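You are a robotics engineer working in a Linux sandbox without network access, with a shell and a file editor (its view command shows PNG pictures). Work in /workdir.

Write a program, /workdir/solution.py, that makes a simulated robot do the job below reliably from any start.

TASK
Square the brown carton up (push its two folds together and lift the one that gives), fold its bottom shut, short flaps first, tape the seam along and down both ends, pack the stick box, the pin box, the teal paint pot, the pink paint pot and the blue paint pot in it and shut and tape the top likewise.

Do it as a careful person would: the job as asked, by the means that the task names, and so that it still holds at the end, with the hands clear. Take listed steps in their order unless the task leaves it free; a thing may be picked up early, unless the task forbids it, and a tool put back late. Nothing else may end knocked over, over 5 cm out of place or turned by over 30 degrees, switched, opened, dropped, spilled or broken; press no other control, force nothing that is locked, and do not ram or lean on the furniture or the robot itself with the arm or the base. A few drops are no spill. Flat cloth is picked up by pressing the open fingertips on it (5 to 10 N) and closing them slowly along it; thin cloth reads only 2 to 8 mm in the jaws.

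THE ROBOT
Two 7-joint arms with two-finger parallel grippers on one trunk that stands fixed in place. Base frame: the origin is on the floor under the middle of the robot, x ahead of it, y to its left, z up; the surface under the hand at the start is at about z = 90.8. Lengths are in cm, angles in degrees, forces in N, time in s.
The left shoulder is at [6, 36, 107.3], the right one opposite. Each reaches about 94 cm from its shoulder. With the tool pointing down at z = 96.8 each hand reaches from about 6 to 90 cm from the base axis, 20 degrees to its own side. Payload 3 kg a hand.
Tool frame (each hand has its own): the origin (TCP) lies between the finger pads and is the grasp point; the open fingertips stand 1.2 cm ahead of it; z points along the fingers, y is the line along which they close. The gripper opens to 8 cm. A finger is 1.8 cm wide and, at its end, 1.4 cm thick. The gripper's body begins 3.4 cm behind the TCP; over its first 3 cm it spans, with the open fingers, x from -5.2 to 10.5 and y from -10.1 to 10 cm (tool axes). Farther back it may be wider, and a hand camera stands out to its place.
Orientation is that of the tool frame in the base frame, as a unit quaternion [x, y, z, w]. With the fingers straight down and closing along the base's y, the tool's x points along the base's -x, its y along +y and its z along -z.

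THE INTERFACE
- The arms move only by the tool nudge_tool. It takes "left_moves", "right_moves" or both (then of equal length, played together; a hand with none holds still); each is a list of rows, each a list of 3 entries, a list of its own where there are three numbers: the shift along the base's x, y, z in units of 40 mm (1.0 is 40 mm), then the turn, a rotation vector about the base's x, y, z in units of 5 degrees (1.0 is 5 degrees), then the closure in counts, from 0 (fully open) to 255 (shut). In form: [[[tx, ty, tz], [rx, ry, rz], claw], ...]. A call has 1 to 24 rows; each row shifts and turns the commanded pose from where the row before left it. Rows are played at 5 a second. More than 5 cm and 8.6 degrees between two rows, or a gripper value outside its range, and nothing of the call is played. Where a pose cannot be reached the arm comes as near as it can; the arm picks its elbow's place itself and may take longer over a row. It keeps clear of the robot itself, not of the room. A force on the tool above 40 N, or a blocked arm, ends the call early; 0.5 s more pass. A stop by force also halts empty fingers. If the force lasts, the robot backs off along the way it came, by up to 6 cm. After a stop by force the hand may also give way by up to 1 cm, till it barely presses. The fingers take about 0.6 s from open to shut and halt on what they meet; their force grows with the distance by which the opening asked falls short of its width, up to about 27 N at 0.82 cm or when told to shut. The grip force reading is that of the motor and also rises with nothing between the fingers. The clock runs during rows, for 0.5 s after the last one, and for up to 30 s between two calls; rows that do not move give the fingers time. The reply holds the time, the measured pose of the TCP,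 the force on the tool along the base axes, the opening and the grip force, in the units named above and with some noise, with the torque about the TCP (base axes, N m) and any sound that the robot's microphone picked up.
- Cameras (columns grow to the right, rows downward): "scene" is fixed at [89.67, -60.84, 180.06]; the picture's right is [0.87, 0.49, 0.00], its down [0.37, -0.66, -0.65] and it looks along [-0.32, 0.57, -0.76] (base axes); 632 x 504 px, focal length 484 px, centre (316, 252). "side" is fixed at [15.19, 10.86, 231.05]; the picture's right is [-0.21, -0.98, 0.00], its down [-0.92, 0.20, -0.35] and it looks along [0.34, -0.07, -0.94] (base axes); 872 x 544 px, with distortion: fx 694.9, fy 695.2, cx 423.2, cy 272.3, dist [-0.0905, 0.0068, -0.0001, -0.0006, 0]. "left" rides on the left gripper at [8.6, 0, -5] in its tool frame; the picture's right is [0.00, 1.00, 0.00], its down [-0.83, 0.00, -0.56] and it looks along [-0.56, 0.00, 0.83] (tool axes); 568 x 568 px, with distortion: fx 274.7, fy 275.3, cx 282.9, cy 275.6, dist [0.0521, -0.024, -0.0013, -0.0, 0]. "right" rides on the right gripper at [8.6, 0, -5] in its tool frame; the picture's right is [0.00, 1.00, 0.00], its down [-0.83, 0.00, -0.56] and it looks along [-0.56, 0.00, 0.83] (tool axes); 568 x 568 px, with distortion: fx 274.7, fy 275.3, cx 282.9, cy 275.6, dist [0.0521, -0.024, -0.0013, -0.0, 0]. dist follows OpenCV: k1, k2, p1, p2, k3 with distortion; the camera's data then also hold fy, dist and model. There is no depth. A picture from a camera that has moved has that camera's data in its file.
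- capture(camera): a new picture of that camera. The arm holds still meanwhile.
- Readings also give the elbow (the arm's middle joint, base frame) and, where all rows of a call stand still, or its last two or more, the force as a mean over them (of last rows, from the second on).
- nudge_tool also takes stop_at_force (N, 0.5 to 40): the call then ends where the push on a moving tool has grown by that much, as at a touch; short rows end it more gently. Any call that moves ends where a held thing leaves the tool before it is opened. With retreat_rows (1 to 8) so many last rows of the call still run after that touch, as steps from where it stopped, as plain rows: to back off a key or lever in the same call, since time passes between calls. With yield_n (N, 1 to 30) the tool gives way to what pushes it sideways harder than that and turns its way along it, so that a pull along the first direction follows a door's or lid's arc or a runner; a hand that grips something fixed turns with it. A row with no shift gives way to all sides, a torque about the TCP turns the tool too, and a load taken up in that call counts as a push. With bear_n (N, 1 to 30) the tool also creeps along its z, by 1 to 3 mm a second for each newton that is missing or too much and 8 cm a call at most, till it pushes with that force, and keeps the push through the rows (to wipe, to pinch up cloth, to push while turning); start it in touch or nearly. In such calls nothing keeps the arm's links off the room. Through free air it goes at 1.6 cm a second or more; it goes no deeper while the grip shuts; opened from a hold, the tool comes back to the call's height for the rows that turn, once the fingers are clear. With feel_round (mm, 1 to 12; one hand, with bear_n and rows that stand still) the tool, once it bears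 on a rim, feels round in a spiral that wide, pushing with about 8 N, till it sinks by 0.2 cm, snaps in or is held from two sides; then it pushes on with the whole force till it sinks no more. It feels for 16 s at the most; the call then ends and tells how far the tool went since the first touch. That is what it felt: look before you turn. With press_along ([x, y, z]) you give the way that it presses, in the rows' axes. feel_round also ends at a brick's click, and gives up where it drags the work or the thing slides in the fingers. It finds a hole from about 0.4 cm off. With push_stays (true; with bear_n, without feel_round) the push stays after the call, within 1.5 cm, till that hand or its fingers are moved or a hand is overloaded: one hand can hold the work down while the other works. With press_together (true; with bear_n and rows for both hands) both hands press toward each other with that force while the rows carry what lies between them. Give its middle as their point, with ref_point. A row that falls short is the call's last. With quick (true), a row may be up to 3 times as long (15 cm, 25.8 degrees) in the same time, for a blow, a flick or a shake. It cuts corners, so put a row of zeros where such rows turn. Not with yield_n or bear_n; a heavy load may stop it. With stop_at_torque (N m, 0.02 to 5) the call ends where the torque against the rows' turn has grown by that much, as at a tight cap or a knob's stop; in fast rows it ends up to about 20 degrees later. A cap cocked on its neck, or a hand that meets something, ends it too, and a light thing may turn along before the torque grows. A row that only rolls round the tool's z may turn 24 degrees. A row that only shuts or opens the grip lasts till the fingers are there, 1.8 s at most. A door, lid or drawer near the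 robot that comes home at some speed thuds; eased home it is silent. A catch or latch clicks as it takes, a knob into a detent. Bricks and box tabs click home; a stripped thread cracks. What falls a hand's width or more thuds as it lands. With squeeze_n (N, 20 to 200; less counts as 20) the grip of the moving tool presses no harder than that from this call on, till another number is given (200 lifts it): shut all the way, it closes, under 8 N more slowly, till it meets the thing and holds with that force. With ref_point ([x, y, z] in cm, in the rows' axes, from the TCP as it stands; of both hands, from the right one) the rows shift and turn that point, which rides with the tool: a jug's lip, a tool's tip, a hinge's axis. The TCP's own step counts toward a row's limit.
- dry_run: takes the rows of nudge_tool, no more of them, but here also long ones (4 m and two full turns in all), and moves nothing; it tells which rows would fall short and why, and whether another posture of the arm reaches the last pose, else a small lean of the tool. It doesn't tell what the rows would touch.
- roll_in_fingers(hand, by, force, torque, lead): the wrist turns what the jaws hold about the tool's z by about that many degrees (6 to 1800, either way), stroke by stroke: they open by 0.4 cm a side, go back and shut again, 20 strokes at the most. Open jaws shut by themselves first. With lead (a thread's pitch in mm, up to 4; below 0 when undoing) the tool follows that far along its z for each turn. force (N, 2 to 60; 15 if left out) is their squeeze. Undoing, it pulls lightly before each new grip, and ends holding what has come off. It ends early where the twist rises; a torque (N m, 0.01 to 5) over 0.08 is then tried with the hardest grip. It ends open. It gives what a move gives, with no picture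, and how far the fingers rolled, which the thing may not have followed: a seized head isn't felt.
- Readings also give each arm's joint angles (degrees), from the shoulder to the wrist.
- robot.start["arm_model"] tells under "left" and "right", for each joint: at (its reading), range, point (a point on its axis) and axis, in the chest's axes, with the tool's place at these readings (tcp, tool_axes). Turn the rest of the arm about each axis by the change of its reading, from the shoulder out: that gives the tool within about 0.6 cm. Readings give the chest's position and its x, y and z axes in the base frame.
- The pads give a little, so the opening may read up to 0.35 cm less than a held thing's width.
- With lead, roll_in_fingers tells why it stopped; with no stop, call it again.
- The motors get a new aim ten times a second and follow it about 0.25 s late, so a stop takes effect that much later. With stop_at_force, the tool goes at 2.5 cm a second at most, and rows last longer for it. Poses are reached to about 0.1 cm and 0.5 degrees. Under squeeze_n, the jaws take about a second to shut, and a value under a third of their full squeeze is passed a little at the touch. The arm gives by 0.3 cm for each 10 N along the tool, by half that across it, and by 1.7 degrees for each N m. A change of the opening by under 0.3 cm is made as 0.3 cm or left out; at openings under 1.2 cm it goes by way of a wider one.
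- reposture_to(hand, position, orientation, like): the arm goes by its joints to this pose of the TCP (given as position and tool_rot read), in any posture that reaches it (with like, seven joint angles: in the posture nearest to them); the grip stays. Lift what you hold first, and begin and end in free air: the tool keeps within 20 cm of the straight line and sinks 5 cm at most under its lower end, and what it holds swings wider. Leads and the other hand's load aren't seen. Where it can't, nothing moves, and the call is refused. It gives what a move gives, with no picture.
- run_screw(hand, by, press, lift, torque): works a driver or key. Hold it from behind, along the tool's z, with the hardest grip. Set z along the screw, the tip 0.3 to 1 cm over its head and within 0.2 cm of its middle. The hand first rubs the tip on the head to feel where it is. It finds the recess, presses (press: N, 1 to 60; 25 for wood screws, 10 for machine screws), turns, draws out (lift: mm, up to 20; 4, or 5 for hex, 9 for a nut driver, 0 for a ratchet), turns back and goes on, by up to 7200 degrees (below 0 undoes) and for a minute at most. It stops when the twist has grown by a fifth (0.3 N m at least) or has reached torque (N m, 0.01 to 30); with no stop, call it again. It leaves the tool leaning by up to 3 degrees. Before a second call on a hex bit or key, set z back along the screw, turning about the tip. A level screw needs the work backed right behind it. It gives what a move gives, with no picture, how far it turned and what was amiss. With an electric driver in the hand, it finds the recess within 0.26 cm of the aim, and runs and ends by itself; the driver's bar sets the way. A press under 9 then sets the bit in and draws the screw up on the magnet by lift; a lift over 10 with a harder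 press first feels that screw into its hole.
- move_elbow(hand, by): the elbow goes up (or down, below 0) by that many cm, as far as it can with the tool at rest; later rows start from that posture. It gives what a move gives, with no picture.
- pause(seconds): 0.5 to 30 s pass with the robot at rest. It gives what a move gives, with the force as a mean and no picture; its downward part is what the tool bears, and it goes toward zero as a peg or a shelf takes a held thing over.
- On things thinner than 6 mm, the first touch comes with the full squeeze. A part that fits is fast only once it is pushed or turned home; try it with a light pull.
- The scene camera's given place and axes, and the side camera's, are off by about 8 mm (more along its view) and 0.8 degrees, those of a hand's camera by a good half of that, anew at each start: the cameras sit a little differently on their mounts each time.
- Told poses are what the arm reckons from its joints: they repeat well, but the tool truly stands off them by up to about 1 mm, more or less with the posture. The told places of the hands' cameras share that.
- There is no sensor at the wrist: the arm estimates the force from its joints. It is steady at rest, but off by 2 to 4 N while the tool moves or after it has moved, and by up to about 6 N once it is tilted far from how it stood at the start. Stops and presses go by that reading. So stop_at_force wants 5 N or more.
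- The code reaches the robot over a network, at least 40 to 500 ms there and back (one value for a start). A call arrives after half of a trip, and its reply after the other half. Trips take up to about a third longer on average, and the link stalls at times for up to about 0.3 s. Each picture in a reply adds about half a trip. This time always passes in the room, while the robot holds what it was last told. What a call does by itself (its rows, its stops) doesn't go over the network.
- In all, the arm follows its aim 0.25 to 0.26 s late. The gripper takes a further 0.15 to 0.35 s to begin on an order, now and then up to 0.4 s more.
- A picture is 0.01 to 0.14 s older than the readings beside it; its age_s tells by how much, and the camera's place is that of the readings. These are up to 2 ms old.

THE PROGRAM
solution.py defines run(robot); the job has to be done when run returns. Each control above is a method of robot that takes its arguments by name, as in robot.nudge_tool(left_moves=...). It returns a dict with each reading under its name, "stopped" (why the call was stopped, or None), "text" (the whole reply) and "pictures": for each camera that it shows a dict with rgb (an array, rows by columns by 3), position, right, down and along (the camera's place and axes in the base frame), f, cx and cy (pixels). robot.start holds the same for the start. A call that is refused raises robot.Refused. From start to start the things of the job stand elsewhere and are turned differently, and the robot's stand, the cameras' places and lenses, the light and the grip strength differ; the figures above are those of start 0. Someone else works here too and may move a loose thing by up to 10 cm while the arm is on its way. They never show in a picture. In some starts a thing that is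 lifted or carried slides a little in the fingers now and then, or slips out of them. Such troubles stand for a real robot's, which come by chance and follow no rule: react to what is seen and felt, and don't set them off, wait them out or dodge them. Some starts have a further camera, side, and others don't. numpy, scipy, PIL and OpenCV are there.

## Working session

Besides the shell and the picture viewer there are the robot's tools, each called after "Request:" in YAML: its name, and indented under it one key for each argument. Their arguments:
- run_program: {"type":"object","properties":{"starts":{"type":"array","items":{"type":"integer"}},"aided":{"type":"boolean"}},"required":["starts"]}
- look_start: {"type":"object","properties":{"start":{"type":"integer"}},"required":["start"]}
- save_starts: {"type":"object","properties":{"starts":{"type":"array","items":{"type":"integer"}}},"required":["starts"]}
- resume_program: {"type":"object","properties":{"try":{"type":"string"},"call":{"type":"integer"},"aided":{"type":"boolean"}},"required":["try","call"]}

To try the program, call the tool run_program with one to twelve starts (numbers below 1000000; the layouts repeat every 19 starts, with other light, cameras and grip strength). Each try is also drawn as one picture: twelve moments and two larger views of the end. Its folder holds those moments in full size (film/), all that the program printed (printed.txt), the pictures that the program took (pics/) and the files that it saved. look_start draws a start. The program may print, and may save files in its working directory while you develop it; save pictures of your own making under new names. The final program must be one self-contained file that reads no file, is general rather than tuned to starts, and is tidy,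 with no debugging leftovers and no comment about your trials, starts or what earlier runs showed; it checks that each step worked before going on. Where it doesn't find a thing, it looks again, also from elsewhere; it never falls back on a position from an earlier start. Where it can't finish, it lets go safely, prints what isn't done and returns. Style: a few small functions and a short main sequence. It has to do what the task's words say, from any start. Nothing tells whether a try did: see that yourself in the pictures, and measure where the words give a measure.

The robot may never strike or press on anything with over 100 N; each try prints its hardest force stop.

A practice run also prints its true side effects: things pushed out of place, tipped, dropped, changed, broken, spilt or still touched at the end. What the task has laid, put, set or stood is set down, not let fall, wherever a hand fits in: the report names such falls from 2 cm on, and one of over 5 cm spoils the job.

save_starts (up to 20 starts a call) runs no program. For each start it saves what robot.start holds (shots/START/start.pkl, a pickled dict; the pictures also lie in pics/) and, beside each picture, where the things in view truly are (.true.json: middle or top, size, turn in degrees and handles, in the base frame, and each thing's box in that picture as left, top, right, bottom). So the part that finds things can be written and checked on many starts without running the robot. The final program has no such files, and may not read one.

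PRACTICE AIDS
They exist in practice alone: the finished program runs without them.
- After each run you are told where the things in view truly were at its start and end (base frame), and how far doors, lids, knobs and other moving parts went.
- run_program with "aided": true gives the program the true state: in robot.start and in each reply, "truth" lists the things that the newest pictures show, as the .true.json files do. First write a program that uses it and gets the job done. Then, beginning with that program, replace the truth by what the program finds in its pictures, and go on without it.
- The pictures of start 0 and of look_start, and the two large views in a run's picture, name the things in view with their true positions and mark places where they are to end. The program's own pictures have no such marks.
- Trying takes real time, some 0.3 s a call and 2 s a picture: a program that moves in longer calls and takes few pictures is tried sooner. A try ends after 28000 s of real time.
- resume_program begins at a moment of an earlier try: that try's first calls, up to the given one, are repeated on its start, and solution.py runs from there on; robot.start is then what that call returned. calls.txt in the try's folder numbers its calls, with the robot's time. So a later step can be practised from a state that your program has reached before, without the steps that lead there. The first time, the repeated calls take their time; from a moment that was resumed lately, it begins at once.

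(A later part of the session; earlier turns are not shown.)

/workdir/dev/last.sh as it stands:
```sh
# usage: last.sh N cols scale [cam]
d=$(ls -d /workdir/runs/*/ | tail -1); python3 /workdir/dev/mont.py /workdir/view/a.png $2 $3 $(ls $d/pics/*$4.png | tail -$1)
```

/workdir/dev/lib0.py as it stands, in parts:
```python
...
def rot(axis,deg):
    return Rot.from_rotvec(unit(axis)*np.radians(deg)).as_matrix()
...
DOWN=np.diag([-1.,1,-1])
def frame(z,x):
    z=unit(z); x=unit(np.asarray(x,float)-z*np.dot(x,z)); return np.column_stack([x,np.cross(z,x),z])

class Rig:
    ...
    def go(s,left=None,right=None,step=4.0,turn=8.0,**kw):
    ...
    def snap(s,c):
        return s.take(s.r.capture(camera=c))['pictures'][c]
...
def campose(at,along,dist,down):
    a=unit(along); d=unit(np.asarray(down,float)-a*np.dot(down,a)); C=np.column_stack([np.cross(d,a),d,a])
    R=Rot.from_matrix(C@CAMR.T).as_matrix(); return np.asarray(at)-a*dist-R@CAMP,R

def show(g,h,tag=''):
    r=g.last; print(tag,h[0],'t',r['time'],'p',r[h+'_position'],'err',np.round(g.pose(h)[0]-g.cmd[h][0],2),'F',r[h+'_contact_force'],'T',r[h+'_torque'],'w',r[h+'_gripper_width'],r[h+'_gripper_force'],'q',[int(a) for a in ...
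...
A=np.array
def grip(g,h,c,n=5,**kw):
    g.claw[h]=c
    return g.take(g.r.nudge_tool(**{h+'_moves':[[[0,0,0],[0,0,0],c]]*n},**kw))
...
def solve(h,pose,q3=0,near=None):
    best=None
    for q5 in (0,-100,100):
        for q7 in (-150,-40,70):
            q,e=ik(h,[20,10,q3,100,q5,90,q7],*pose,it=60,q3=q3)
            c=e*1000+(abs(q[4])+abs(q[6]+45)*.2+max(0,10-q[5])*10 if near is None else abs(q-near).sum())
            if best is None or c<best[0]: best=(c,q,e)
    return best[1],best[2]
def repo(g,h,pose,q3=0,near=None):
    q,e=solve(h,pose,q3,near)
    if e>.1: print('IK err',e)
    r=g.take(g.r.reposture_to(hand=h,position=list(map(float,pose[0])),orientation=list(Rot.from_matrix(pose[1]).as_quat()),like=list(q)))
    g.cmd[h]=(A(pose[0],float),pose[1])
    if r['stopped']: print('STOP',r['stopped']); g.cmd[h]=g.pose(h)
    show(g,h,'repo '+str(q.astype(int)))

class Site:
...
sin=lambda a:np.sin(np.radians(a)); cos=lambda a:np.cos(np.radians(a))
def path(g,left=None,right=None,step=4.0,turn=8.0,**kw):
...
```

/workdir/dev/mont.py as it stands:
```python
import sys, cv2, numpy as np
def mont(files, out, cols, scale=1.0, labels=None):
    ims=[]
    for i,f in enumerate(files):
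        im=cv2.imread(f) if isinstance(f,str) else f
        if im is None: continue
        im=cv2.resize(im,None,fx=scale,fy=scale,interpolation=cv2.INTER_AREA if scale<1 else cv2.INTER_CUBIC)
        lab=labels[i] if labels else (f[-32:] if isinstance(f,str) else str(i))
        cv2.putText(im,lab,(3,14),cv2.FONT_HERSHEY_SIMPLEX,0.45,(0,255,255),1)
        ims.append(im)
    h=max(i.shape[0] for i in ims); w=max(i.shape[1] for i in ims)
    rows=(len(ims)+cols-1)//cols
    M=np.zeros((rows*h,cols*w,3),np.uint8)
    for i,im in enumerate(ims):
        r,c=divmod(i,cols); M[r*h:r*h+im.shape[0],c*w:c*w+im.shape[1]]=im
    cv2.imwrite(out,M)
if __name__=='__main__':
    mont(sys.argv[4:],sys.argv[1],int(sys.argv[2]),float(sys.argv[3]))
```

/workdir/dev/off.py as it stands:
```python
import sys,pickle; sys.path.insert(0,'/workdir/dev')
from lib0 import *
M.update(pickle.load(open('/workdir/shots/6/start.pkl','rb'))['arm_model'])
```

View /workdir/view/a.png

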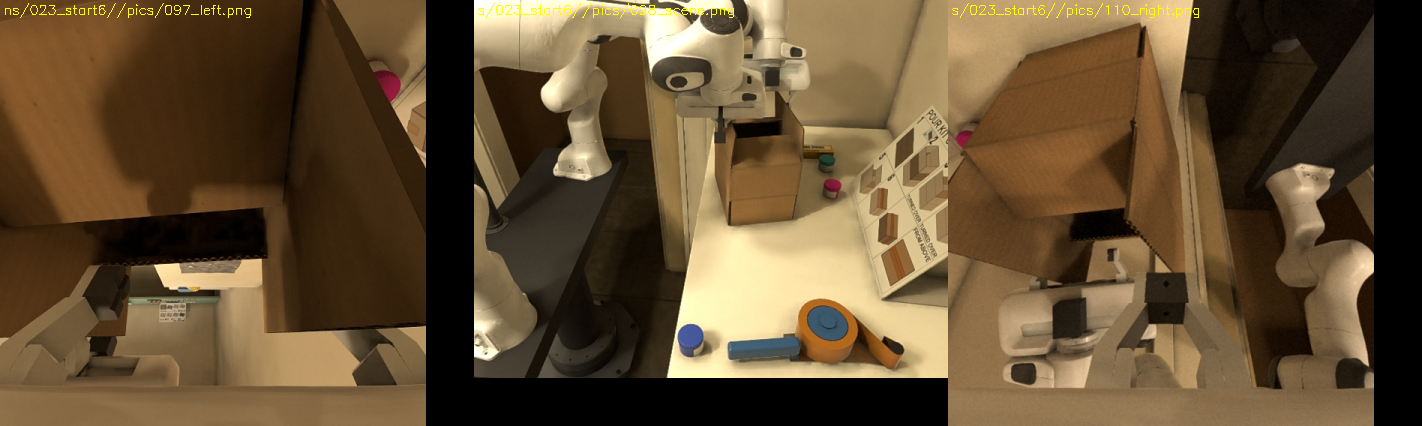

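```bash
cd /workdir
cat >> dev/lib0.py <<'E'
def P(g,tag):
    r=g.last; print(tag,r['time'],' '.join('%s=%.0f'%(''.join(w[0] for w in t['name'].split()[2:]),t['now']) for t in sorted(g.fresh,key=lambda t:t['name'].split()[::-1]) if 'now' in t and abs(t['now'])>2 and ('flap' in t['name'] or 'right wall' in t['name'])),*[(t['centre'],t['yaw']) for t in g.fresh if t['name']=='brown carton'],r['left_contact_force'],r['right_contact_force'])
    if r.get('stopped') and 'limit' in r['stopped']: raise SystemExit
D=frame(-Z,X)
E
cat > dev/t.py <<'E'
def main(g):
    S=Site([67.1,-2.35,92+18.6],1.6)
    L=lambda x,z:S([x,0,z],rot(Y,-30)@D,0,tip=[-.9,0,1.2])
    def B(s,a,y,c): 
        R=rot(Y,-s*a); return S(A([s*8.5,y,0])+R@[s*.175,0,7],R@frame(Y,Z),c)
    repo(g,'right',B(1,0,-17,0)[:2],0,near=[0,30,0,80,90,90,-45])
    g.go(left=L(1,11)); g.go(left=L(1,4),step=2); P(g,'in')
    g.go(left=L(1,-.5),step=.7); P(g,'held')
    g.go(right=B(1,0,-9.7,100),step=1.5); g.snap('right'); grip(g,'right',255); show(g,'right')
    for As in((5,10),(15,20),(25,30),(35,40,45)):
        path(g,right=[B(1,a,-9.7,255) for a in As],turn=3); P(g,As[-1]); print(g.last['right_torque'],g.last['right_gripper_width'])
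    g.snap('right')
    path(g,left=[L(0,8),L(-4,16)],step=1); P(g,'out')
    for As in((50,55),(60,65),(70,)):
        path(g,right=[B(1,a,-9.7,255) for a in As],turn=3); P(g,As[-1]); print(g.last['right_torque'],g.last['right_gripper_width'])
    g.snap('right'); show(g,'right')
def run(robot):
    try: main(Rig(robot))
    except SystemExit: pass
E
cat dev/lib0.py dev/t.py > solution.py; cd dev; python3 -c "
from off import *
for x in (70,76,81):
  for R in (frame(Y,Z),rot(Y,-60)@frame(Y,Z),frame(Y,-Z)):
    print(solve('right',(A([x,-12,117.6]),R),0,[0,30,0,80,90,90,-45]))
"
```

```text
(array([3.35500109e+00, 2.09742885e+01, 7.88075279e-05, 9.87646147e+01,
       9.16686795e+01, 8.70878749e+01, 6.02170042e+01]), np.float64(0.0009189698377021088))
(array([3.35469931e+00, 2.09862721e+01, 1.63231525e-05, 9.87585579e+01,
       9.16684488e+01, 8.70898831e+01, 2.11217801e-01]), np.float64(6.02290853186775e-05))
(array([ 3.35387509e+00,  2.10092020e+01,  5.61757017e-05,  9.87197961e+01,
        9.16671965e+01,  8.70898606e+01, -1.19772954e+02]), np.float64(0.00013813202078252147))
(array([3.05091202e+00, 3.19578735e+01, 1.76976738e-04, 8.26378473e+01,
       9.12718086e+01, 8.72233765e+01, 6.53716741e+01]), np.float64(0.004534695369857045))
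(array([ 3.05067647e+00,  3.19775034e+01, -5.92515344e-06,  8.26178388e+01,
        9.12724075e+01,  8.72290266e+01,  5.37227807e+00]), np.float64(0.00013802399349591764))
(array([ 3.05001471e+00,  3.20042930e+01,  1.04212900e-04,  8.25715408e+01,
        9.12714765e+01,  8.72286203e+01, -1.14608492e+02]), np.float64(0.0005923340866465956))
(array([ 2.83929765e+00,  4.33030378e+01, -2.77621875e-04,  6.50593353e+01,
        9.08981905e+01,  8.73075508e+01,  7.16140679e+01]), np.float64(0.0016514455329267477))
(array([2.83873302e+00, 4.33189840e+01, 5.54366377e-05, 6.50443277e+01,
       9.08956857e+01, 8.73095635e+01, 1.16140215e+01]), np.float64(0.00013606430905372546))
(array([ 2.83824267e+00,  4.33571835e+01, -1.79770666e-06,  6.49780758e+01,
        9.08944157e+01,  8.73093247e+01, -1.08357885e+02]), np.float64(0.00028612094161083835))
```

Request:
resume_program:
  try: "022_start6"
  call: 64
  aided: true

```text
start 6: the program ran to its end; ended at 143 s after 17 calls; force stops 0; side effects: kit carton back bottom is still touched; kit carton right bottom is still touched; picture: runs/024_start6/film.png
truly, at the start (base frame, cm): brown carton middle [71.6, -4.2, 92.2], turned -90.0 degrees; stick box middle [86.7, 21.0, 93.4], turned 1.0 degrees; brown carton inside top [67.1, -4.2, 100.8], turned -90.0 degrees; pin box middle [69.1, 33.3, 93.8], turned -5.0 degrees; teal paint pot middle [91.1, 13.1, 94.0], turned -58.0 degrees; pink paint pot middle [90.3, 0.0, 94.0], turned -87.0 degrees; blue paint pot middle [55.0, -49.4, 94.0], turned 129.0 degrees; brown carton right bottom flap middle [62.6, -24.7, 92.5], turned to -0.0 degrees (shut 90.0, open 0.0); brown carton back bottom flap middle [62.2, -21.2, 93.2], turned to 0.0 degrees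 (shut 90.0, open 0.0); brown carton right wall middle [71.6, -24.8, 92.5], turned to 2.0 degrees (shut 90.0, open 0.0); brown carton back wall middle [71.6, -21.2, 93.2], turned to 178.0 degrees (shut 90.0, open 0.0); brown carton right top flap middle [80.6, -24.7, 92.5], turned to -0.0 degrees (shut 90.0, open 0.0); brown carton back top flap middle [80.9, -21.2, 93.2], turned to 0.0 degrees (shut 90.0, open 0.0); blue tape gun middle [76.9, -47.7, 94.9], turned 8.0 degrees; brown carton front bottom flap middle [62.2, -4.2, 92.2], turned to 0.0 degrees (shut 90.0, open 0.0); brown carton left bottom flap middle [62.6, -0.7, 92.9], turned to 0.0 degrees (shut 90.0, open 0.0)
truly, at the end (base frame, cm): brown carton middle [58.2, -2.4, 105.6], turned -89.0 degrees; stick box middle [86.7, 21.0, 93.4], turned 1.0 degrees; brown carton inside top [66.9, -2.2, 110.1], turned -89.0 degrees; teal paint pot middle [91.1, 13.1, 94.0], turned -58.0 degrees; pink paint pot middle [90.3, 0.0, 94.0], turned -87.0 degrees; blue paint pot middle [55.0, -49.4, 94.0], turned 129.0 degrees; brown carton right bottom flap middle [67.2, -10.2, 110.4], turned to 88.9 degrees (shut 90.0, open 0.0); brown carton right wall middle [67.2, -14.5, 105.6], turned to 88.7 degrees (shut 90.0, open 0.0); brown carton back bottom flap middle [71.6, -2.4, 112.4], turned to 67.5 degrees (shut 90.0, open 0.0); brown carton back wall middle [75.6, -2.3, 105.7], turned to 91.3 degrees (shut 90.0, open 0.0); brown carton front bottom flap middle [58.2, -2.4, 115.0], turned to 0.0 degrees (shut 90.0, open 0.0); brown carton right top flap middle [67.2, -14.5, 96.7], turned to -0.0 degrees (shut 90.0, open 0.0); brown carton left bottom flap middle [66.7, 5.5, 110.5], turned to 88.0 degrees (shut 90.0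, open 0.0); brown carton back top flap middle [75.5, -2.3, 96.3], turned to 1.0 degrees (shut 90.0, open 0.0); brown carton front top flap middle [58.4, -2.4, 96.3], turned to 1.9 degrees (shut 90.0, open 0.0); brown carton left wall middle [66.7, 9.8, 105.7], turned to 88.7 degrees (shut 90.0, open 0.0)
truly, parts that move: brown carton right bottom flap turns from 90 (shut) to 0 (open) degrees: -0 at the start, -0 to 92.7 on the way, 88.9 at the end; brown carton back bottom flap turns from 90 (shut) to 0 (open) degrees: 0 at the start, 0 to 67.5 on the way, 67.5 at the end; brown carton right wall turns from 90 (shut) to 0 (open) degrees: 2 at the start, 2 to 88.9 on the way, 88.7 at the end; brown carton back wall turns from 90 (shut) to 0 (open) degrees: 178 at the start, 91.1 to 178 on the way, 91.3 at the end; brown carton right top flap turns from 90 (shut) to 0 (open) degrees: -0 at the start, -0 to -0 on the way, -0 at the end; brown carton back top flap turns from 90 (shut) to 0 (open) degrees: 0 at the start, 0 to 1 on the way, 1 at the end; brown carton front bottom flap turns from 90 (shut) to 0 (open) degrees: 0 at the start, 0 to 0 on the way, 0 at the end; brown carton left bottom flap turns from 90 (shut) to 0 (open) degrees: 0 at the start, 0 to 92.4 on the way, 88 at the end
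repo [-3 33  0 79 87 94 66] r t 114.8 p [76.28, -19.09, 117.61] err [0.03 0.01 0.01] F [1.5, -2.7, -1.9] T [-0.11, 0.23, 0.02] w 7.96 0.0 q [-3, 33, 0, 79, 87, 94, 66]
in 119.7 lbf=69 rbf=67 rw=89 ([58.4, -2.4, 105.6], -88.0) [0.3, 0.0, -0.4] [2.3, -2.6, -2.9]
held 121.9 lbf=92 rbf=92 rw=89 ([58.4, -2.4, 105.6], -88.0) [-0.1, -0.3, 3.4] [2.2, -2.7, -2.8]
 r t 126.6 p [76.05, -11.85, 117.63] err [ 0.01 -0.05  0.03] F [1.2, -3.1, -2.1] T [0.29, 0.09, -0.11] w 0.35 27.7 q [0, 33, 3, 80, 89, 87, 66]
10 128.2 bbf=10 lbf=92 rbf=92 rw=89 ([58.4, -2.4, 105.6], -88.0) [-2.0, -0.4, 3.2] [3.5, -2.0, -2.5]
[0.23, 0.15, -0.01] 0.35
20 129.8 bbf=19 lbf=92 rbf=93 rw=89 ([58.3, -2.4, 105.6], -89.0) [-2.8, -1.0, 2.6] [3.7, -3.3, -1.7]
[0.2, 0.53, 0.2] 0.35
30 131.4 bbf=29 lbf=92 rbf=92 rw=89 ([58.4, -2.4, 105.6], -89.0) [-2.2, -1.4, 3.2] [4.5, -2.7, -2.3]
[0.25, 0.26, 0.13] 0.35
45 133.4 bbf=44 lbf=92 rbf=93 rw=89 ([58.3, -2.4, 105.6], -89.0) [-2.0, -1.5, 3.0] [4.1, -3.1, -1.0]
[0.21, 0.31, -0.04] 0.35
out 138.2 bbf=44 lbf=86 rbf=88 rw=89 ([58.3, -2.4, 105.6], -89.0) [-0.4, 0.6, -0.8] [2.0, -2.4, 0.4]
55 139.8 bbf=54 lbf=87 rbf=88 rw=89 ([58.3, -2.4, 105.6], -89.0) [-0.4, 0.7, -0.4] [3.4, -1.0, 0.1]
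[0.18, 0.3, 0.1] 0.35
65 141.5 bbf=64 lbf=88 rbf=89 rw=89 ([58.3, -2.4, 105.6], -89.0) [-0.3, 0.7, -0.3] [2.7, -2.8, -0.2]
[0.37, 0.35, 0.18] 0.35
70 142.6 bbf=68 lbf=88 rbf=89 rw=89 ([58.2, -2.4, 105.6], -89.0) [-0.1, 0.9, -0.4] [2.4, -2.1, 5.7]
[-0.13, 0.8, -0.02] 0.35
 r t 142.6 p [69.4, -12.04, 113.36] err [ 0.05 -0.05  0.2 ] F [2.4, -2.1, 5.7] T [-0.13, 0.8, -0.02] w 0.35 28.0 q [0, 23, 4, 100, 89, 87, -12]
```

```bash
cd /workdir; sh dev/last.sh 3 3 .75
```

```text
(no output)
```

View /workdir/view/a.png

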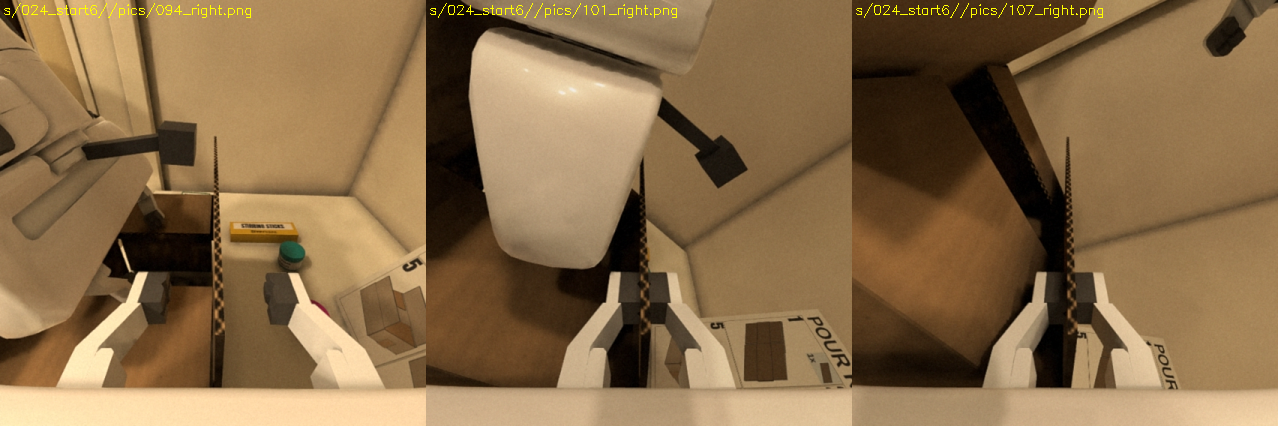

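```bash
cd /workdir; cp dev/t.py dev/t_long1.py; sed -n 74,82p runs/024*/calls.txt
cat > dev/t.py <<'E'
def main(g):
    S=Site([67.1,-2.35,92+18.6],1.6)
    def B(s,a,y,c): 
        R=rot(Y,-s*a); return S(A([s*8.5,y,0])+R@[s*.175,0,7],R@frame(Y,Z),c)
    def arc(a,r=5.5,o=1.25): return 8.5-r*sin(a)+o*cos(a),r*cos(a)+o*sin(a)
    L=lambda x,z,y=1:S([x,y,z],rot(Y,-15)@D,0,tip=[0,0,.5])
    path(g,left=[L(5,10),L(*arc(30)),L(*arc(44))],step=2); P(g,'on')
    grip(g,'right',180); P(g,'open'); g.go(right=B(1,45,-17,180),step=1.5); P(g,'out')
    path(g,left=[L(*arc(a)) for a in (60,75,90)],step=.7); P(g,90)
    path(g,left=[L(*arc(a)) for a in (95,)],step=.7); P(g,95)
    path(g,left=[L(*arc(a)) for a in (70,50,30)]+[L(4,12)],step=1.5); P(g,'up')
    RL=rot(X,-25)@frame(-Z,Y); L=lambda x,z,y=6:S([x,y,z],RL,0,tip=[0,4.7,.5])
    repo(g,'left',L(8,14,8)[:2],-8)
    g.go(right=B(-1,0,-17,60)); g.go(right=B(-1,0,-9.7,100),step=1.5); grip(g,'right',255); show(g,'right')
    for As in((10,20,30),(40,48,55)):
        path(g,right=[B(-1,a,-9.7,255) for a in As],turn=3); P(g,As[-1])
    path(g,left=[L(8,8),L(*arc(30)),L(*arc(42)),L(*arc(54))],step=1); P(g,'on')
    grip(g,'right',210); P(g,'open'); g.go(right=B(-1,55,-17,210),step=1.5); P(g,'out')
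    for z in (3,2,1.2,.9,.6):
        g.go(left=L(4.7,z),step=.5); P(g,z)
    g.go(right=campose(S.o+[0,-8,0],[0.1,1,-1],22,[0,1,0])); g.snap('right'); show(g,'left'); show(g,'right'); print(g.cmd['left'][0])
    G=rot(Z,8); o=A([67.9,-50.7,94.9]); p=o+G@[4.5,0,0]
    repo(g,'right',(p+15*Z,G@DOWN))
    g.go(right=(p+8*Z,G@DOWN,80)); g.go(right=(p,G@DOWN),step=2); g.snap('right')
    grip(g,'right',255); g.go(right=(p+20*Z,G@DOWN),step=1.5); g.snap('right'); show(g,'right')
def run(robot):
    try: main(Rig(robot))
    except SystemExit: pass
E
cat dev/lib0.py dev/t.py > solution.py
```

```text
74 131.4 s nudge_tool
75 133.4 s nudge_tool
76 133.6 s capture
77 138.2 s nudge_tool
78 139.8 s nudge_tool
79 141.5 s nudge_tool
80 142.6 s nudge_tool
81 142.9 s capture
```

Request:
resume_program:
  try: "024_start6"
  call: 77
  aided: true

```text
start 6: the program ran to its end; ended at 196 s after 29 calls; force stops 0; side effects: kit carton back bottom is still touched; kit gun is still touched; picture: runs/025_start6/film.png
truly, at the start (base frame, cm): brown carton middle [71.6, -4.2, 92.2], turned -90.0 degrees; stick box middle [86.7, 21.0, 93.4], turned 1.0 degrees; brown carton inside top [67.1, -4.2, 100.8], turned -90.0 degrees; pin box middle [69.1, 33.3, 93.8], turned -5.0 degrees; teal paint pot middle [91.1, 13.1, 94.0], turned -58.0 degrees; pink paint pot middle [90.3, 0.0, 94.0], turned -87.0 degrees; blue paint pot middle [55.0, -49.4, 94.0], turned 129.0 degrees; brown carton right bottom flap middle [62.6, -24.7, 92.5], turned to -0.0 degrees (shut 90.0, open 0.0); brown carton back bottom flap middle [62.2, -21.2, 93.2], turned to 0.0 degrees (shut 90.0, open 0.0); brown carton right wall middle [71.6, -24.8, 92.5], turned to 2.0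 degrees (shut 90.0, open 0.0); brown carton back wall middle [71.6, -21.2, 93.2], turned to 178.0 degrees (shut 90.0, open 0.0); brown carton right top flap middle [80.6, -24.7, 92.5], turned to -0.0 degrees (shut 90.0, open 0.0); brown carton back top flap middle [80.9, -21.2, 93.2], turned to 0.0 degrees (shut 90.0, open 0.0); blue tape gun middle [76.9, -47.7, 94.9], turned 8.0 degrees; brown carton front bottom flap middle [62.2, -4.2, 92.2], turned to 0.0 degrees (shut 90.0, open 0.0); brown carton left bottom flap middle [62.6, -0.7, 92.9], turned to 0.0 degrees (shut 90.0, open 0.0)
truly, at the end (base frame, cm): brown carton middle [55.0, -2.3, 105.7], turned -89.0 degrees; stick box middle [86.7, 21.0, 93.4], turned 1.0 degrees; teal paint pot middle [91.1, 13.1, 94.0], turned -58.0 degrees; pink paint pot middle [90.3, 0.0, 94.0], turned -87.0 degrees; blue paint pot middle [55.0, -49.4, 94.0], turned 129.0 degrees; brown carton left bottom flap middle [63.3, 5.5, 110.5], turned to 86.6 degrees (shut 90.0, open 0.0); brown carton back bottom flap middle [68.7, -2.6, 112.8], turned to 58.6 degrees (shut 90.0, open 0.0); blue tape gun middle [77.0, -47.7, 114.9], turned 8.0 degrees; brown carton left wall middle [63.4, 9.8, 105.6], turned to 87.7 degrees (shut 90.0, open 0.0); brown carton back wall middle [72.3, -2.5, 105.5], turned to 92.3 degrees (shut 90.0, open 0.0); brown carton front bottom flap middle [55.0, -2.3, 115.0], turned to -0.6 degrees (shut 90.0, open 0.0); brown carton right bottom flap middle [64.0, -10.3, 110.3], turned to 89.0 degrees (shut 90.0, open 0.0); brown carton left top flap middle [63.3, 9.8, 96.6], turned to 0.2 degrees (shut 90.0, open 0.0); brown carton back top flap middle [71.3, -2.5, 96.2], turned to 12.0 degrees (shut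 90.0, open 0.0); brown carton right wall middle [63.9, -14.6, 105.6], turned to 87.7 degrees (shut 90.0, open 0.0); brown carton front top flap middle [54.9, -2.3, 96.3], turned to 1.1 degrees (shut 90.0, open 0.0)
truly, parts that move: brown carton right bottom flap turns from 90 (shut) to 0 (open) degrees: -0 at the start, -0 to 92.7 on the way, 89 at the end; brown carton back bottom flap turns from 90 (shut) to 0 (open) degrees: 0 at the start, 0 to 58.6 on the way, 58.6 at the end; brown carton right wall turns from 90 (shut) to 0 (open) degrees: 2 at the start, 2 to 88.9 on the way, 87.7 at the end; brown carton back wall turns from 90 (shut) to 0 (open) degrees: 178 at the start, 91.1 to 178 on the way, 92.3 at the end; brown carton right top flap turns from 90 (shut) to 0 (open) degrees: -0 at the start, -0 to -0 on the way, 0 at the end; brown carton back top flap turns from 90 (shut) to 0 (open) degrees: 0 at the start, -5.6 to 13.7 on the way, 12 at the end; brown carton front bottom flap turns from 90 (shut) to 0 (open) degrees: 0 at the start, -0.6 to 0 on the way, -0.6 at the end; brown carton left bottom flap turns from 90 (shut) to 0 (open) degrees: 0 at the start, 0 to 92.4 on the way, 86.6 at the end
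5.6], -88.0) [0.5, -0.9, -0.1] [1.3, -2.9, -1.7]
90 147.6 bbf=23 lbf=81 rbf=87 ftf=2 rw=89 ([52.0, -2.3, 105.5], -89.0) [1.2, -0.8, 0.1] [1.6, -3.3, -2.0]
95 148.6 bbf=23 lbf=81 rbf=87 ftf=2 rw=89 ([51.7, -2.2, 105.4], -89.0) [1.5, -0.4, 0.2] [1.6, -3.5, -2.0]
up 151.6 bbf=19 lbf=78 rbf=86 rw=88 ([53.2, -2.5, 105.6], -89.0) [0.3, -0.9, -1.0] [1.5, -2.4, -1.6]
repo [ 24  24  -7  62  27  84 -71] l t 154.4 p [70.17, 5.9, 125.06] err [ 0.   -0.05  0.01] F [0.8, -0.6, 1.0] T [0.0, 0.11, -0.14] w 8.0 0.1 q [25, 25, -9, 62, 27, 84, -71]
 r t 160.3 p [58.61, -12.3, 117.6] err [-0.09 -0.01  0.  ] F [2.7, -3.8, -3.4] T [0.32, 0.05, 0.04] w 0.0 19.0 q [-2, 3, 5, 122, 90, 88, 54]
30 163.6 bbf=19 lbf=78 rbf=86 rw=88 ([53.2, -2.5, 105.6], -89.0) [0.4, -0.7, 0.5] [-0.2, -2.7, -0.7]
55 166.3 bbf=19 lbf=78 rbf=86 rw=88 ([53.2, -2.5, 105.6], -89.0) [0.7, 0.1, -0.4] [1.4, -3.1, -0.4]
on 170.0 bbf=21 lbf=79 rbf=87 btf=-6 ftf=12 rw=88 ([52.0, -2.4, 105.5], -89.0) [5.0, 0.2, 14.7] [1.8, -1.8, -1.1]
open 172.1 bbf=24 lbf=80 rbf=88 btf=-4 ftf=10 rw=88 ([52.4, -2.4, 105.5], -89.0) [3.4, 0.4, 12.7] [1.6, -2.2, -2.0]
out 173.9 bbf=29 lbf=81 rbf=88 ftf=6 rw=88 ([53.1, -2.3, 105.6], -89.0) [2.1, 1.1, 7.8] [2.8, -2.7, -2.3]
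3 175.3 bbf=32 lbf=82 rbf=89 btf=2 ftf=3 rw=88 ([53.4, -2.3, 105.6], -89.0) [0.5, -0.1, 21.3] [2.8, -2.7, -2.4]
2 176.4 bbf=53 lbf=86 rbf=89 btf=10 rw=88 ([55.2, -2.3, 106.4], -89.0) [-0.7, 1.6, 9.3] [1.8, -2.0, -3.2]
1.2 177.7 bbf=55 lbf=86 rbf=89 btf=13 rw=88 ([55.3, -2.3, 105.9], -89.0) [0.6, 0.3, 14.9] [2.0, -2.1, -3.1]
0.9 178.6 bbf=56 lbf=86 rbf=89 btf=13 rw=88 ([55.2, -2.3, 105.7], -89.0) [-0.2, 1.0, 16.4] [1.8, -1.9, -3.2]
0.6 179.6 bbf=57 lbf=86 rbf=89 btf=14 rw=88 ([55.2, -2.3, 105.6], -89.0) [0.2, 0.9, 19.3] [2.0, -2.1, -3.1]
STOP None ['row 3 (row 3: joint 7 at its end (1 is at the shoulder); short by 0.5 cm and 8.0 degrees)']
 l t 181.0 p [67.01, 3.9, 112.89] err [0.08 0.04 1.24] F [0.5, 1.6, 17.8] T [-0.11, -0.58, 0.01] w 8.0 0.0 q [28, 16, -6, 92, 27, 61, -77]
 r t 181.0 p [64.67, -19.06, 115.43] err [0. 0. 0.] F [2.1, -2.5, -1.6] T [0.12, 0.23, 0.06] w 1.4 0.1 q [6, 9, -9, 116, 90, 85, 118]
[ 66.92657007   3.85888743 111.65315389]
repo [-11  22   0  83   0  74 -19] r t 185.8 p [72.27, -50.09, 109.91] err [-0.09 -0.02  0.01] F [0.0, 0.9, -1.4] T [-0.38, 0.12, -0.23] w 1.4 0.2 q [-11, 22, 0, 83, 0, 74, -20]
 r t 195.4 p [72.33, -50.13, 114.91] err [-0.03 -0.06  0.01] F [0.7, -0.4, -4.3] T [-0.24, 0.25, -0.14] w 2.21 28.0 q [-11, 22, 0, 75, 0, 81, -20]
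```

```bash
cd /workdir; head -8 runs/025*/printed.txt; tail -2 runs/025*/calls.txt; sh dev/last.sh 3 3 .75
```

```text
on 141.0 bbf=44 lbf=86 rbf=88 rw=89 ([58.3, -2.4, 105.6], -89.0) [3.1, 0.4, 0.2] [0.9, -1.5, -0.1]
open 143.1 bbf=24 lbf=81 rbf=87 ftf=2 rw=89 ([56.2, -2.4, 105.6], -88.0) [0.3, -0.1, -0.4] [2.1, -2.4, -1.2]
out 144.9 bbf=24 lbf=81 rbf=87 ftf=2 rw=89 ([56.2, -2.4, 105.6], -88.0) [0.5, -0.9, -0.1] [1.3, -2.9, -1.7]
90 147.6 bbf=23 lbf=81 rbf=87 ftf=2 rw=89 ([52.0, -2.3, 105.5], -89.0) [1.2, -0.8, 0.1] [1.6, -3.3, -2.0]
95 148.6 bbf=23 lbf=81 rbf=87 ftf=2 rw=89 ([51.7, -2.2, 105.4], -89.0) [1.5, -0.4, 0.2] [1.6, -3.5, -2.0]
up 151.6 bbf=19 lbf=78 rbf=86 rw=88 ([53.2, -2.5, 105.6], -89.0) [0.3, -0.9, -1.0] [1.5, -2.4, -1.6]
repo [ 24  24  -7  62  27  84 -71] l t 154.4 p [70.17, 5.9, 125.06] err [ 0.   -0.05  0.01] F [0.8, -0.6, 1.0] T [0.0, 0.11, -0.14] w 8.0 0.1 q [25, 25, -9, 62, 27, 84, -71]
 r t 160.3 p [58.61, -12.3, 117.6] err [-0.09 -0.01  0.  ] F [2.7, -3.8, -3.4] T [0.32, 0.05, 0.04] w 0.0 19.0 q [-2, 3, 5, 122, 90, 88, 54]
105 195.4 s nudge_tool
106 195.6 s capture
```

View /workdir/view/a.png

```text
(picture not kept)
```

```bash
cd /workdir
python3 - <<'E'
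s=open('dev/t.py').read()
s=s.replace("""    path(g,left=[L(5,10),L(*arc(30)),L(*arc(44))],step=2); P(g,'on')
    grip(g,'right',180); P(g,'open'); g.go(right=B(1,45,-17,180),step=1.5); P(g,'out')
    path(g,left=[L(*arc(a)) for a in (60,75,90)],step=.7); P(g,90)""","""    path(g,right=[B(1,a,-9.7,255) for a in (50,55,61)],turn=3)
    path(g,left=[L(4,10),L(*arc(45)),L(*arc(61))],step=2); P(g,'on')
    grip(g,'right',215); P(g,'open'); g.go(right=B(1,61,-17,215),step=1.5); P(g,'out')
    path(g,left=[L(*arc(a,r)) for a,r in ((75,4.8),(90,4.2))],step=.7); P(g,90)""")
s=s.replace("L(*arc(a)) for a in (95,)","L(*arc(a,4.2)) for a in (95,)").replace("[L(*arc(a)) for a in (70,50,30)]+[L(4,12)]","[L(4.3,12)]")
s=s.replace("(40,48,55)","(40,48,55,61)").replace("[L(8,8),L(*arc(30)),L(*arc(42)),L(*arc(54))]","[L(6,9),L(*arc(35)),L(*arc(48)),L(4.7,3.6)]").replace("B(-1,55,-17,210)","B(-1,61,-17,215)").replace("'right',210","'right',215")
s=s.replace("g.go(right=campose(S.o+[0,-8,0],[0.1,1,-1],22,[0,1,0]))","g.go(right=campose(S.o+[0,-8,0],[0.1,1,-1],22,[0,0,-1]))")
open('dev/t.py','w').write(s)
E
cat dev/lib0.py dev/t.py > solution.py
```

```text
(no output)
```

Request:
resume_program:
  try: "024_start6"
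  call: 77
  aided: true

```text
start 6: the program ran to its end; ended at 197 s after 30 calls; force stops 0; side effects: kit carton back bottom is still touched; picture: runs/026_start6/film.png
truly, at the start (base frame, cm): brown carton middle [71.6, -4.2, 92.2], turned -90.0 degrees; stick box middle [86.7, 21.0, 93.4], turned 1.0 degrees; brown carton inside top [67.1, -4.2, 100.8], turned -90.0 degrees; pin box middle [69.1, 33.3, 93.8], turned -5.0 degrees; teal paint pot middle [91.1, 13.1, 94.0], turned -58.0 degrees; pink paint pot middle [90.3, 0.0, 94.0], turned -87.0 degrees; blue paint pot middle [55.0, -49.4, 94.0], turned 129.0 degrees; brown carton right bottom flap middle [62.6, -24.7, 92.5], turned to -0.0 degrees (shut 90.0, open 0.0); brown carton back bottom flap middle [62.2, -21.2, 93.2], turned to 0.0 degrees (shut 90.0, open 0.0); brown carton right wall middle [71.6, -24.8, 92.5], turned to 2.0 degrees (shut 90.0, open 0.0); brown carton back wall middle [71.6, -21.2, 93.2], turned to 178.0 degrees (shut 90.0, open 0.0); brown carton right top flap middle [80.6, -24.7, 92.5], turned to -0.0 degrees (shut 90.0, open 0.0); brown carton back top flap middle [80.9, -21.2, 93.2], turned to 0.0 degrees (shut 90.0, open 0.0); blue tape gun middle [76.9, -47.7, 94.9], turned 8.0 degrees; brown carton front bottom flap middle [62.2, -4.2, 92.2], turned to 0.0 degrees (shut 90.0, open 0.0); brown carton left bottom flap middle [62.6, -0.7, 92.9], turned to 0.0 degrees (shut 90.0, open 0.0)
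truly, at the end (base frame, cm): brown carton middle [54.7, -2.9, 105.9], turned -88.0 degrees; stick box middle [86.7, 21.0, 93.4], turned 1.0 degrees; brown carton inside top [63.4, -2.6, 110.2], turned -88.0 degrees; pin box middle [69.1, 33.3, 93.8], turned -5.0 degrees; teal paint pot middle [91.1, 13.1, 94.0], turned -58.0 degrees; pink paint pot middle [90.3, 0.0, 94.0], turned -87.0 degrees; blue paint pot middle [55.0, -49.4, 94.0], turned 129.0 degrees; brown carton left bottom flap middle [63.0, 4.9, 110.7], turned to 86.4 degrees (shut 90.0, open 0.0); brown carton back bottom flap middle [68.5, -3.1, 113.0], turned to 57.2 degrees (shut 90.0, open 0.0); brown carton back wall middle [72.0, -2.9, 105.6], turned to 92.3 degrees (shut 90.0, open 0.0); brown carton front bottom flap middle [54.8, -2.9, 115.3], turned to 0.0 degrees (shut 90.0, open 0.0); brown carton right bottom flap middle [63.9, -10.8, 110.5], turned to 89.0 degrees (shut 90.0, open 0.0); blue tape gun middle [79.6, -51.2, 94.9], turned 10.0 degrees; brown carton back top flap middle [71.3, -3.0, 96.2], turned to 7.6 degrees (shut 90.0, open 0.0); brown carton right wall middle [63.8, -15.1, 105.7], turned to 87.7 degrees (shut 90.0, open 0.0); brown carton front top flap middle [54.6, -2.9, 96.5], turned to 1.0 degrees (shut 90.0, open 0.0)
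truly, parts that move: brown carton right bottom flap turns from 90 (shut) to 0 (open) degrees: -0 at the start, -0 to 89 on the way, 89 at the end; brown carton back bottom flap turns from 90 (shut) to 0 (open) degrees: 0 at the start, 0 to 60.8 on the way, 57.2 at the end; brown carton right wall turns from 90 (shut) to 0 (open) degrees: 2 at the start, 2 to 88.9 on the way, 87.7 at the end; brown carton back wall turns from 90 (shut) to 0 (open) degrees: 178 at the start, 91.1 to 178 on the way, 92.3 at the end; brown carton right top flap turns from 90 (shut) to 0 (open) degrees: -0 at the start, -0 to -0 on the way, -0 at the end; brown carton back top flap turns from 90 (shut) to 0 (open) degrees: 0 at the start, -1.3 to 11.2 on the way, 7.6 at the end; brown carton front bottom flap turns from 90 (shut) to 0 (open) degrees: 0 at the start, 0 to 0 on the way, 0 at the end; brown carton left bottom flap turns from 90 (shut) to 0 (open) degrees: 0 at the start, 0 to 87.4 on the way, 86.4 at the end
88 ([55.0, -3.2, 105.6], -89.0) [0.7, -1.0, 0.0] [3.1, -2.0, -2.2]
90 148.5 bbf=28 lbf=82 rbf=88 rw=88 ([53.4, -3.3, 105.6], -88.0) [0.7, 0.0, 0.4] [2.5, -2.3, -2.5]
95 149.4 bbf=27 lbf=82 rbf=88 rw=88 ([53.3, -3.3, 105.6], -88.0) [0.6, -0.3, 1.1] [2.1, -2.3, -2.3]
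up 151.8 bbf=25 lbf=81 rbf=88 rw=88 ([53.3, -3.3, 105.6], -88.0) [-0.5, 0.3, -0.1] [1.7, -2.7, -1.8]
repo [ 24  24  -7  62  27  84 -71] l t 154.7 p [70.15, 5.9, 125.06] err [-0.02 -0.05  0.01] F [1.4, 0.4, -0.4] T [-0.21, 0.38, -0.21] w 8.0 0.1 q [23, 25, -7, 62, 26, 84, -71]
 r t 161.4 p [58.74, -12.33, 117.52] err [ 0.04 -0.04 -0.08] F [2.2, -3.7, -3.2] T [0.23, 0.12, 0.06] w 0.0 17.1 q [-2, 3, 5, 121, 90, 88, 53]
30 164.6 bbf=25 lbf=81 rbf=88 rw=88 ([53.3, -3.2, 105.6], -88.0) [0.8, -0.4, 0.6] [1.3, -2.5, -3.4]
61 167.7 bbf=25 lbf=81 rbf=88 rw=88 ([53.4, -3.1, 105.6], -88.0) [1.2, -0.3, 0.7] [2.0, -2.0, -1.8]
on 171.3 bbf=39 lbf=84 rbf=88 btf=4 rw=88 ([54.0, -3.1, 105.8], -88.0) [0.2, 2.0, 5.4] [1.6, -1.8, -1.8]
open 173.6 bbf=39 lbf=84 rbf=88 btf=4 rw=88 ([54.0, -3.1, 105.8], -88.0) [-0.2, 1.6, 4.5] [1.8, -1.7, -1.8]
out 175.3 bbf=40 lbf=84 rbf=88 btf=4 rw=88 ([54.0, -3.1, 105.8], -88.0) [-0.1, 2.0, 4.1] [2.1, -3.0, -2.3]
3 176.5 bbf=46 lbf=85 rbf=89 btf=6 rw=88 ([54.5, -2.9, 106.1], -88.0) [0.3, 1.3, 5.8] [2.2, -2.6, -2.2]
2 177.7 bbf=54 lbf=86 rbf=89 btf=7 rw=88 ([55.2, -2.9, 106.5], -88.0) [-0.5, 0.0, 7.0] [2.1, -2.8, -2.3]
1.2 178.9 bbf=56 lbf=86 rbf=89 btf=9 rw=88 ([55.2, -2.9, 106.2], -88.0) [-0.9, -0.2, 14.0] [2.0, -2.9, -2.5]
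0.9 179.9 bbf=57 lbf=86 rbf=89 btf=11 rw=88 ([55.1, -2.9, 105.8], -88.0) [0.0, 0.1, 15.0] [2.3, -2.6, -2.4]
0.6 180.9 bbf=58 lbf=86 rbf=89 btf=11 rw=88 ([55.1, -2.9, 105.7], -88.0) [0.1, -0.6, 16.0] [2.0, -2.6, -2.2]
 l t 183.3 p [66.97, 3.84, 112.81] err [ 0.04 -0.02  1.16] F [1.0, -0.6, 15.8] T [-0.19, -0.53, -0.29] w 8.0 0.1 q [27, 17, -5, 92, 27, 61, -77]
 r t 183.3 p [65.87, -22.56, 116.65] err [-0.01  0.   -0.09] F [1.0, -2.3, -2.9] T [0.23, 0.22, -0.33] w 1.31 0.0 q [-7, 9, 1, 110, 80, 84, 59]
[ 66.92657007   3.85888743 111.65315389]
repo [-11  22   0  83   0  74 -19] r t 186.6 p [72.36, -50.11, 109.91] err [ 0.   -0.04  0.01] F [0.8, 0.9, -2.0] T [0.06, 0.14, -0.08] w 1.31 0.0 q [-10, 23, -2, 82, 1, 74, -20]
STOP stopped in row 11 (right hand): the held thing left the tool; the commanded pose is now the measured one []
 r t 196.2 p [72.36, -50.1, 109.34] err [0. 0. 0.] F [-0.1, 0.8, -0.8] T [-0.33, -0.08, -0.29] w 0.0 21.4 q [-11, 22, 0, 83, 0, 73, -20]
```

```bash
cd /workdir; d=$(ls -d runs/* | tail -1); echo $d; head -4 $d/printed.txt; tail -2 $d/calls.txt; sh dev/last.sh 3 3 .75
```

```text
runs/026_start6
on 143.0 bbf=61 lbf=87 rbf=89 rw=89 ([58.2, -2.4, 105.6], -88.0) [2.1, -0.8, 0.2] [1.1, -2.0, -2.7]
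open 145.2 bbf=48 lbf=86 rbf=88 ftf=4 rw=89 ([56.2, -2.5, 105.6], -88.0) [1.7, -1.1, 0.1] [2.6, -2.1, -0.8]
out 146.9 bbf=33 lbf=83 rbf=88 rw=88 ([55.0, -3.2, 105.6], -89.0) [0.7, -1.0, 0.0] [3.1, -2.0, -2.2]
90 148.5 bbf=28 lbf=82 rbf=88 rw=88 ([53.4, -3.3, 105.6], -88.0) [0.7, 0.0, 0.4] [2.5, -2.3, -2.5]
106 196.2 s nudge_tool
107 196.5 s capture
```

View /workdir/view/a.png

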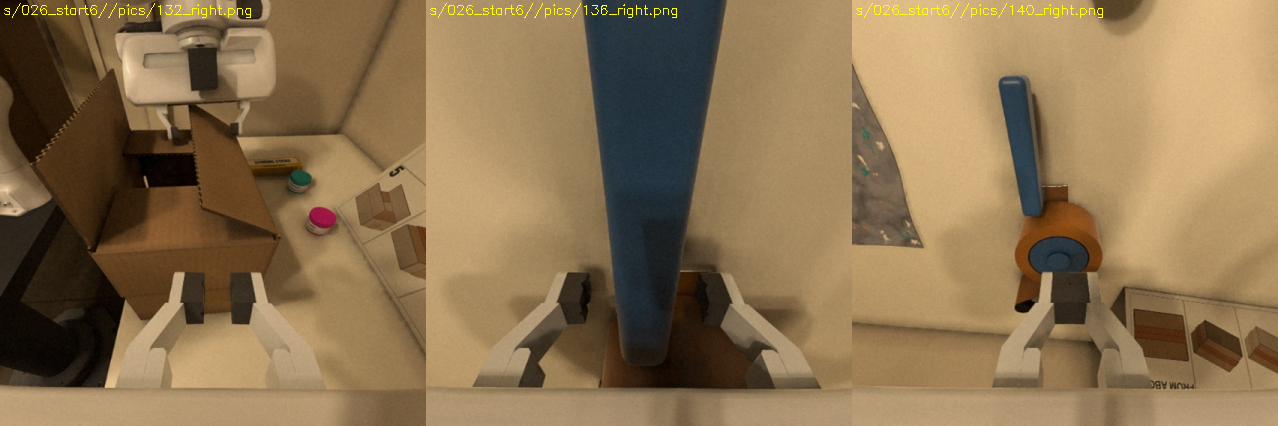

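```bash
cd /workdir
cat > dev/t.py <<'E'
def main(g):
    S=Site([67.1,-2.35,92+18.6],1.6)
    def B(s,a,y,c): 
        R=rot(Y,-s*a); return S(A([s*8.5,y,0])+R@[s*.175,0,7],R@frame(Y,Z),c)
    def arc(a,r=5.5,o=1.25): return 8.5-r*sin(a)+o*cos(a),r*cos(a)+o*sin(a)
    path(g,right=[B(1,a,-9.7,255) for a in (50,55,63,55,45,35,28)],turn=3)
    grip(g,'right',170); P(g,'open'); g.go(right=B(1,28,-17,170),step=1.5); P(g,'out')
    RL=rot(X,-25)@frame(-Z,Y); L=lambda x,z,y=6:S([x,y,z],RL,0,tip=[0,4.7,.5]); C=lambda x,z,y=-2:S([x,y,z],RL,255,tip=[0,.7,.5])
    repo(g,'left',C(8,14,4)[:2],-8)
    g.go(right=B(-1,0,-17,60)); g.go(right=B(-1,0,-9.7,100),step=1.5); grip(g,'right',255); P(g,'near')
    path(g,left=[C(9,11),C(*arc(15,6.5))],step=1.5); P(g,15)
    for As in ((30,45),(60,75),(90,95)):
        path(g,left=[C(*arc(a,np.interp(a,[45,90],[6.5,5.5]))) for a in As],step=.7); P(g,As[-1])
    path(g,left=[C(*arc(a)) for a in (75,55,35)]+[C(7,12)],step=1.5); P(g,'up')
    for As in((10,20,30),(40,48,55,61)):
        path(g,right=[B(-1,a,-9.7,255) for a in As],turn=3); P(g,As[-1])
    path(g,left=[L(7,11),L(*arc(35)),L(*arc(48)),L(4.7,3.6)],step=1); P(g,'on')
    grip(g,'right',215); P(g,'open'); g.go(right=B(-1,61,-17,215),step=1.5); P(g,'out')
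    for z in (2,1.2,.9,.6):
        g.go(left=L(4.7,z),step=.5); P(g,z)
    g.go(right=campose(S.o+[0,-8,0],[0.1,1,-1],22,[0,0,-1])); g.snap('right'); show(g,'left'); print(g.cmd['left'][0])
    G=rot(Z,8); o=A([67.9,-50.7,94.9]); p=o+G@[4.5,0,0]
    repo(g,'right',(p+15*Z,G@DOWN))
    g.go(right=(p+8*Z,G@DOWN,80)); g.go(right=(p,G@DOWN),step=2)
    grip(g,'right',255); g.go(right=(p+20*Z,G@DOWN),step=1.5); g.snap('left'); show(g,'right')
def run(robot):
    try: main(Rig(robot))
    except SystemExit: pass
E
cat dev/lib0.py dev/t.py > solution.py
```

```text
(no output)
```

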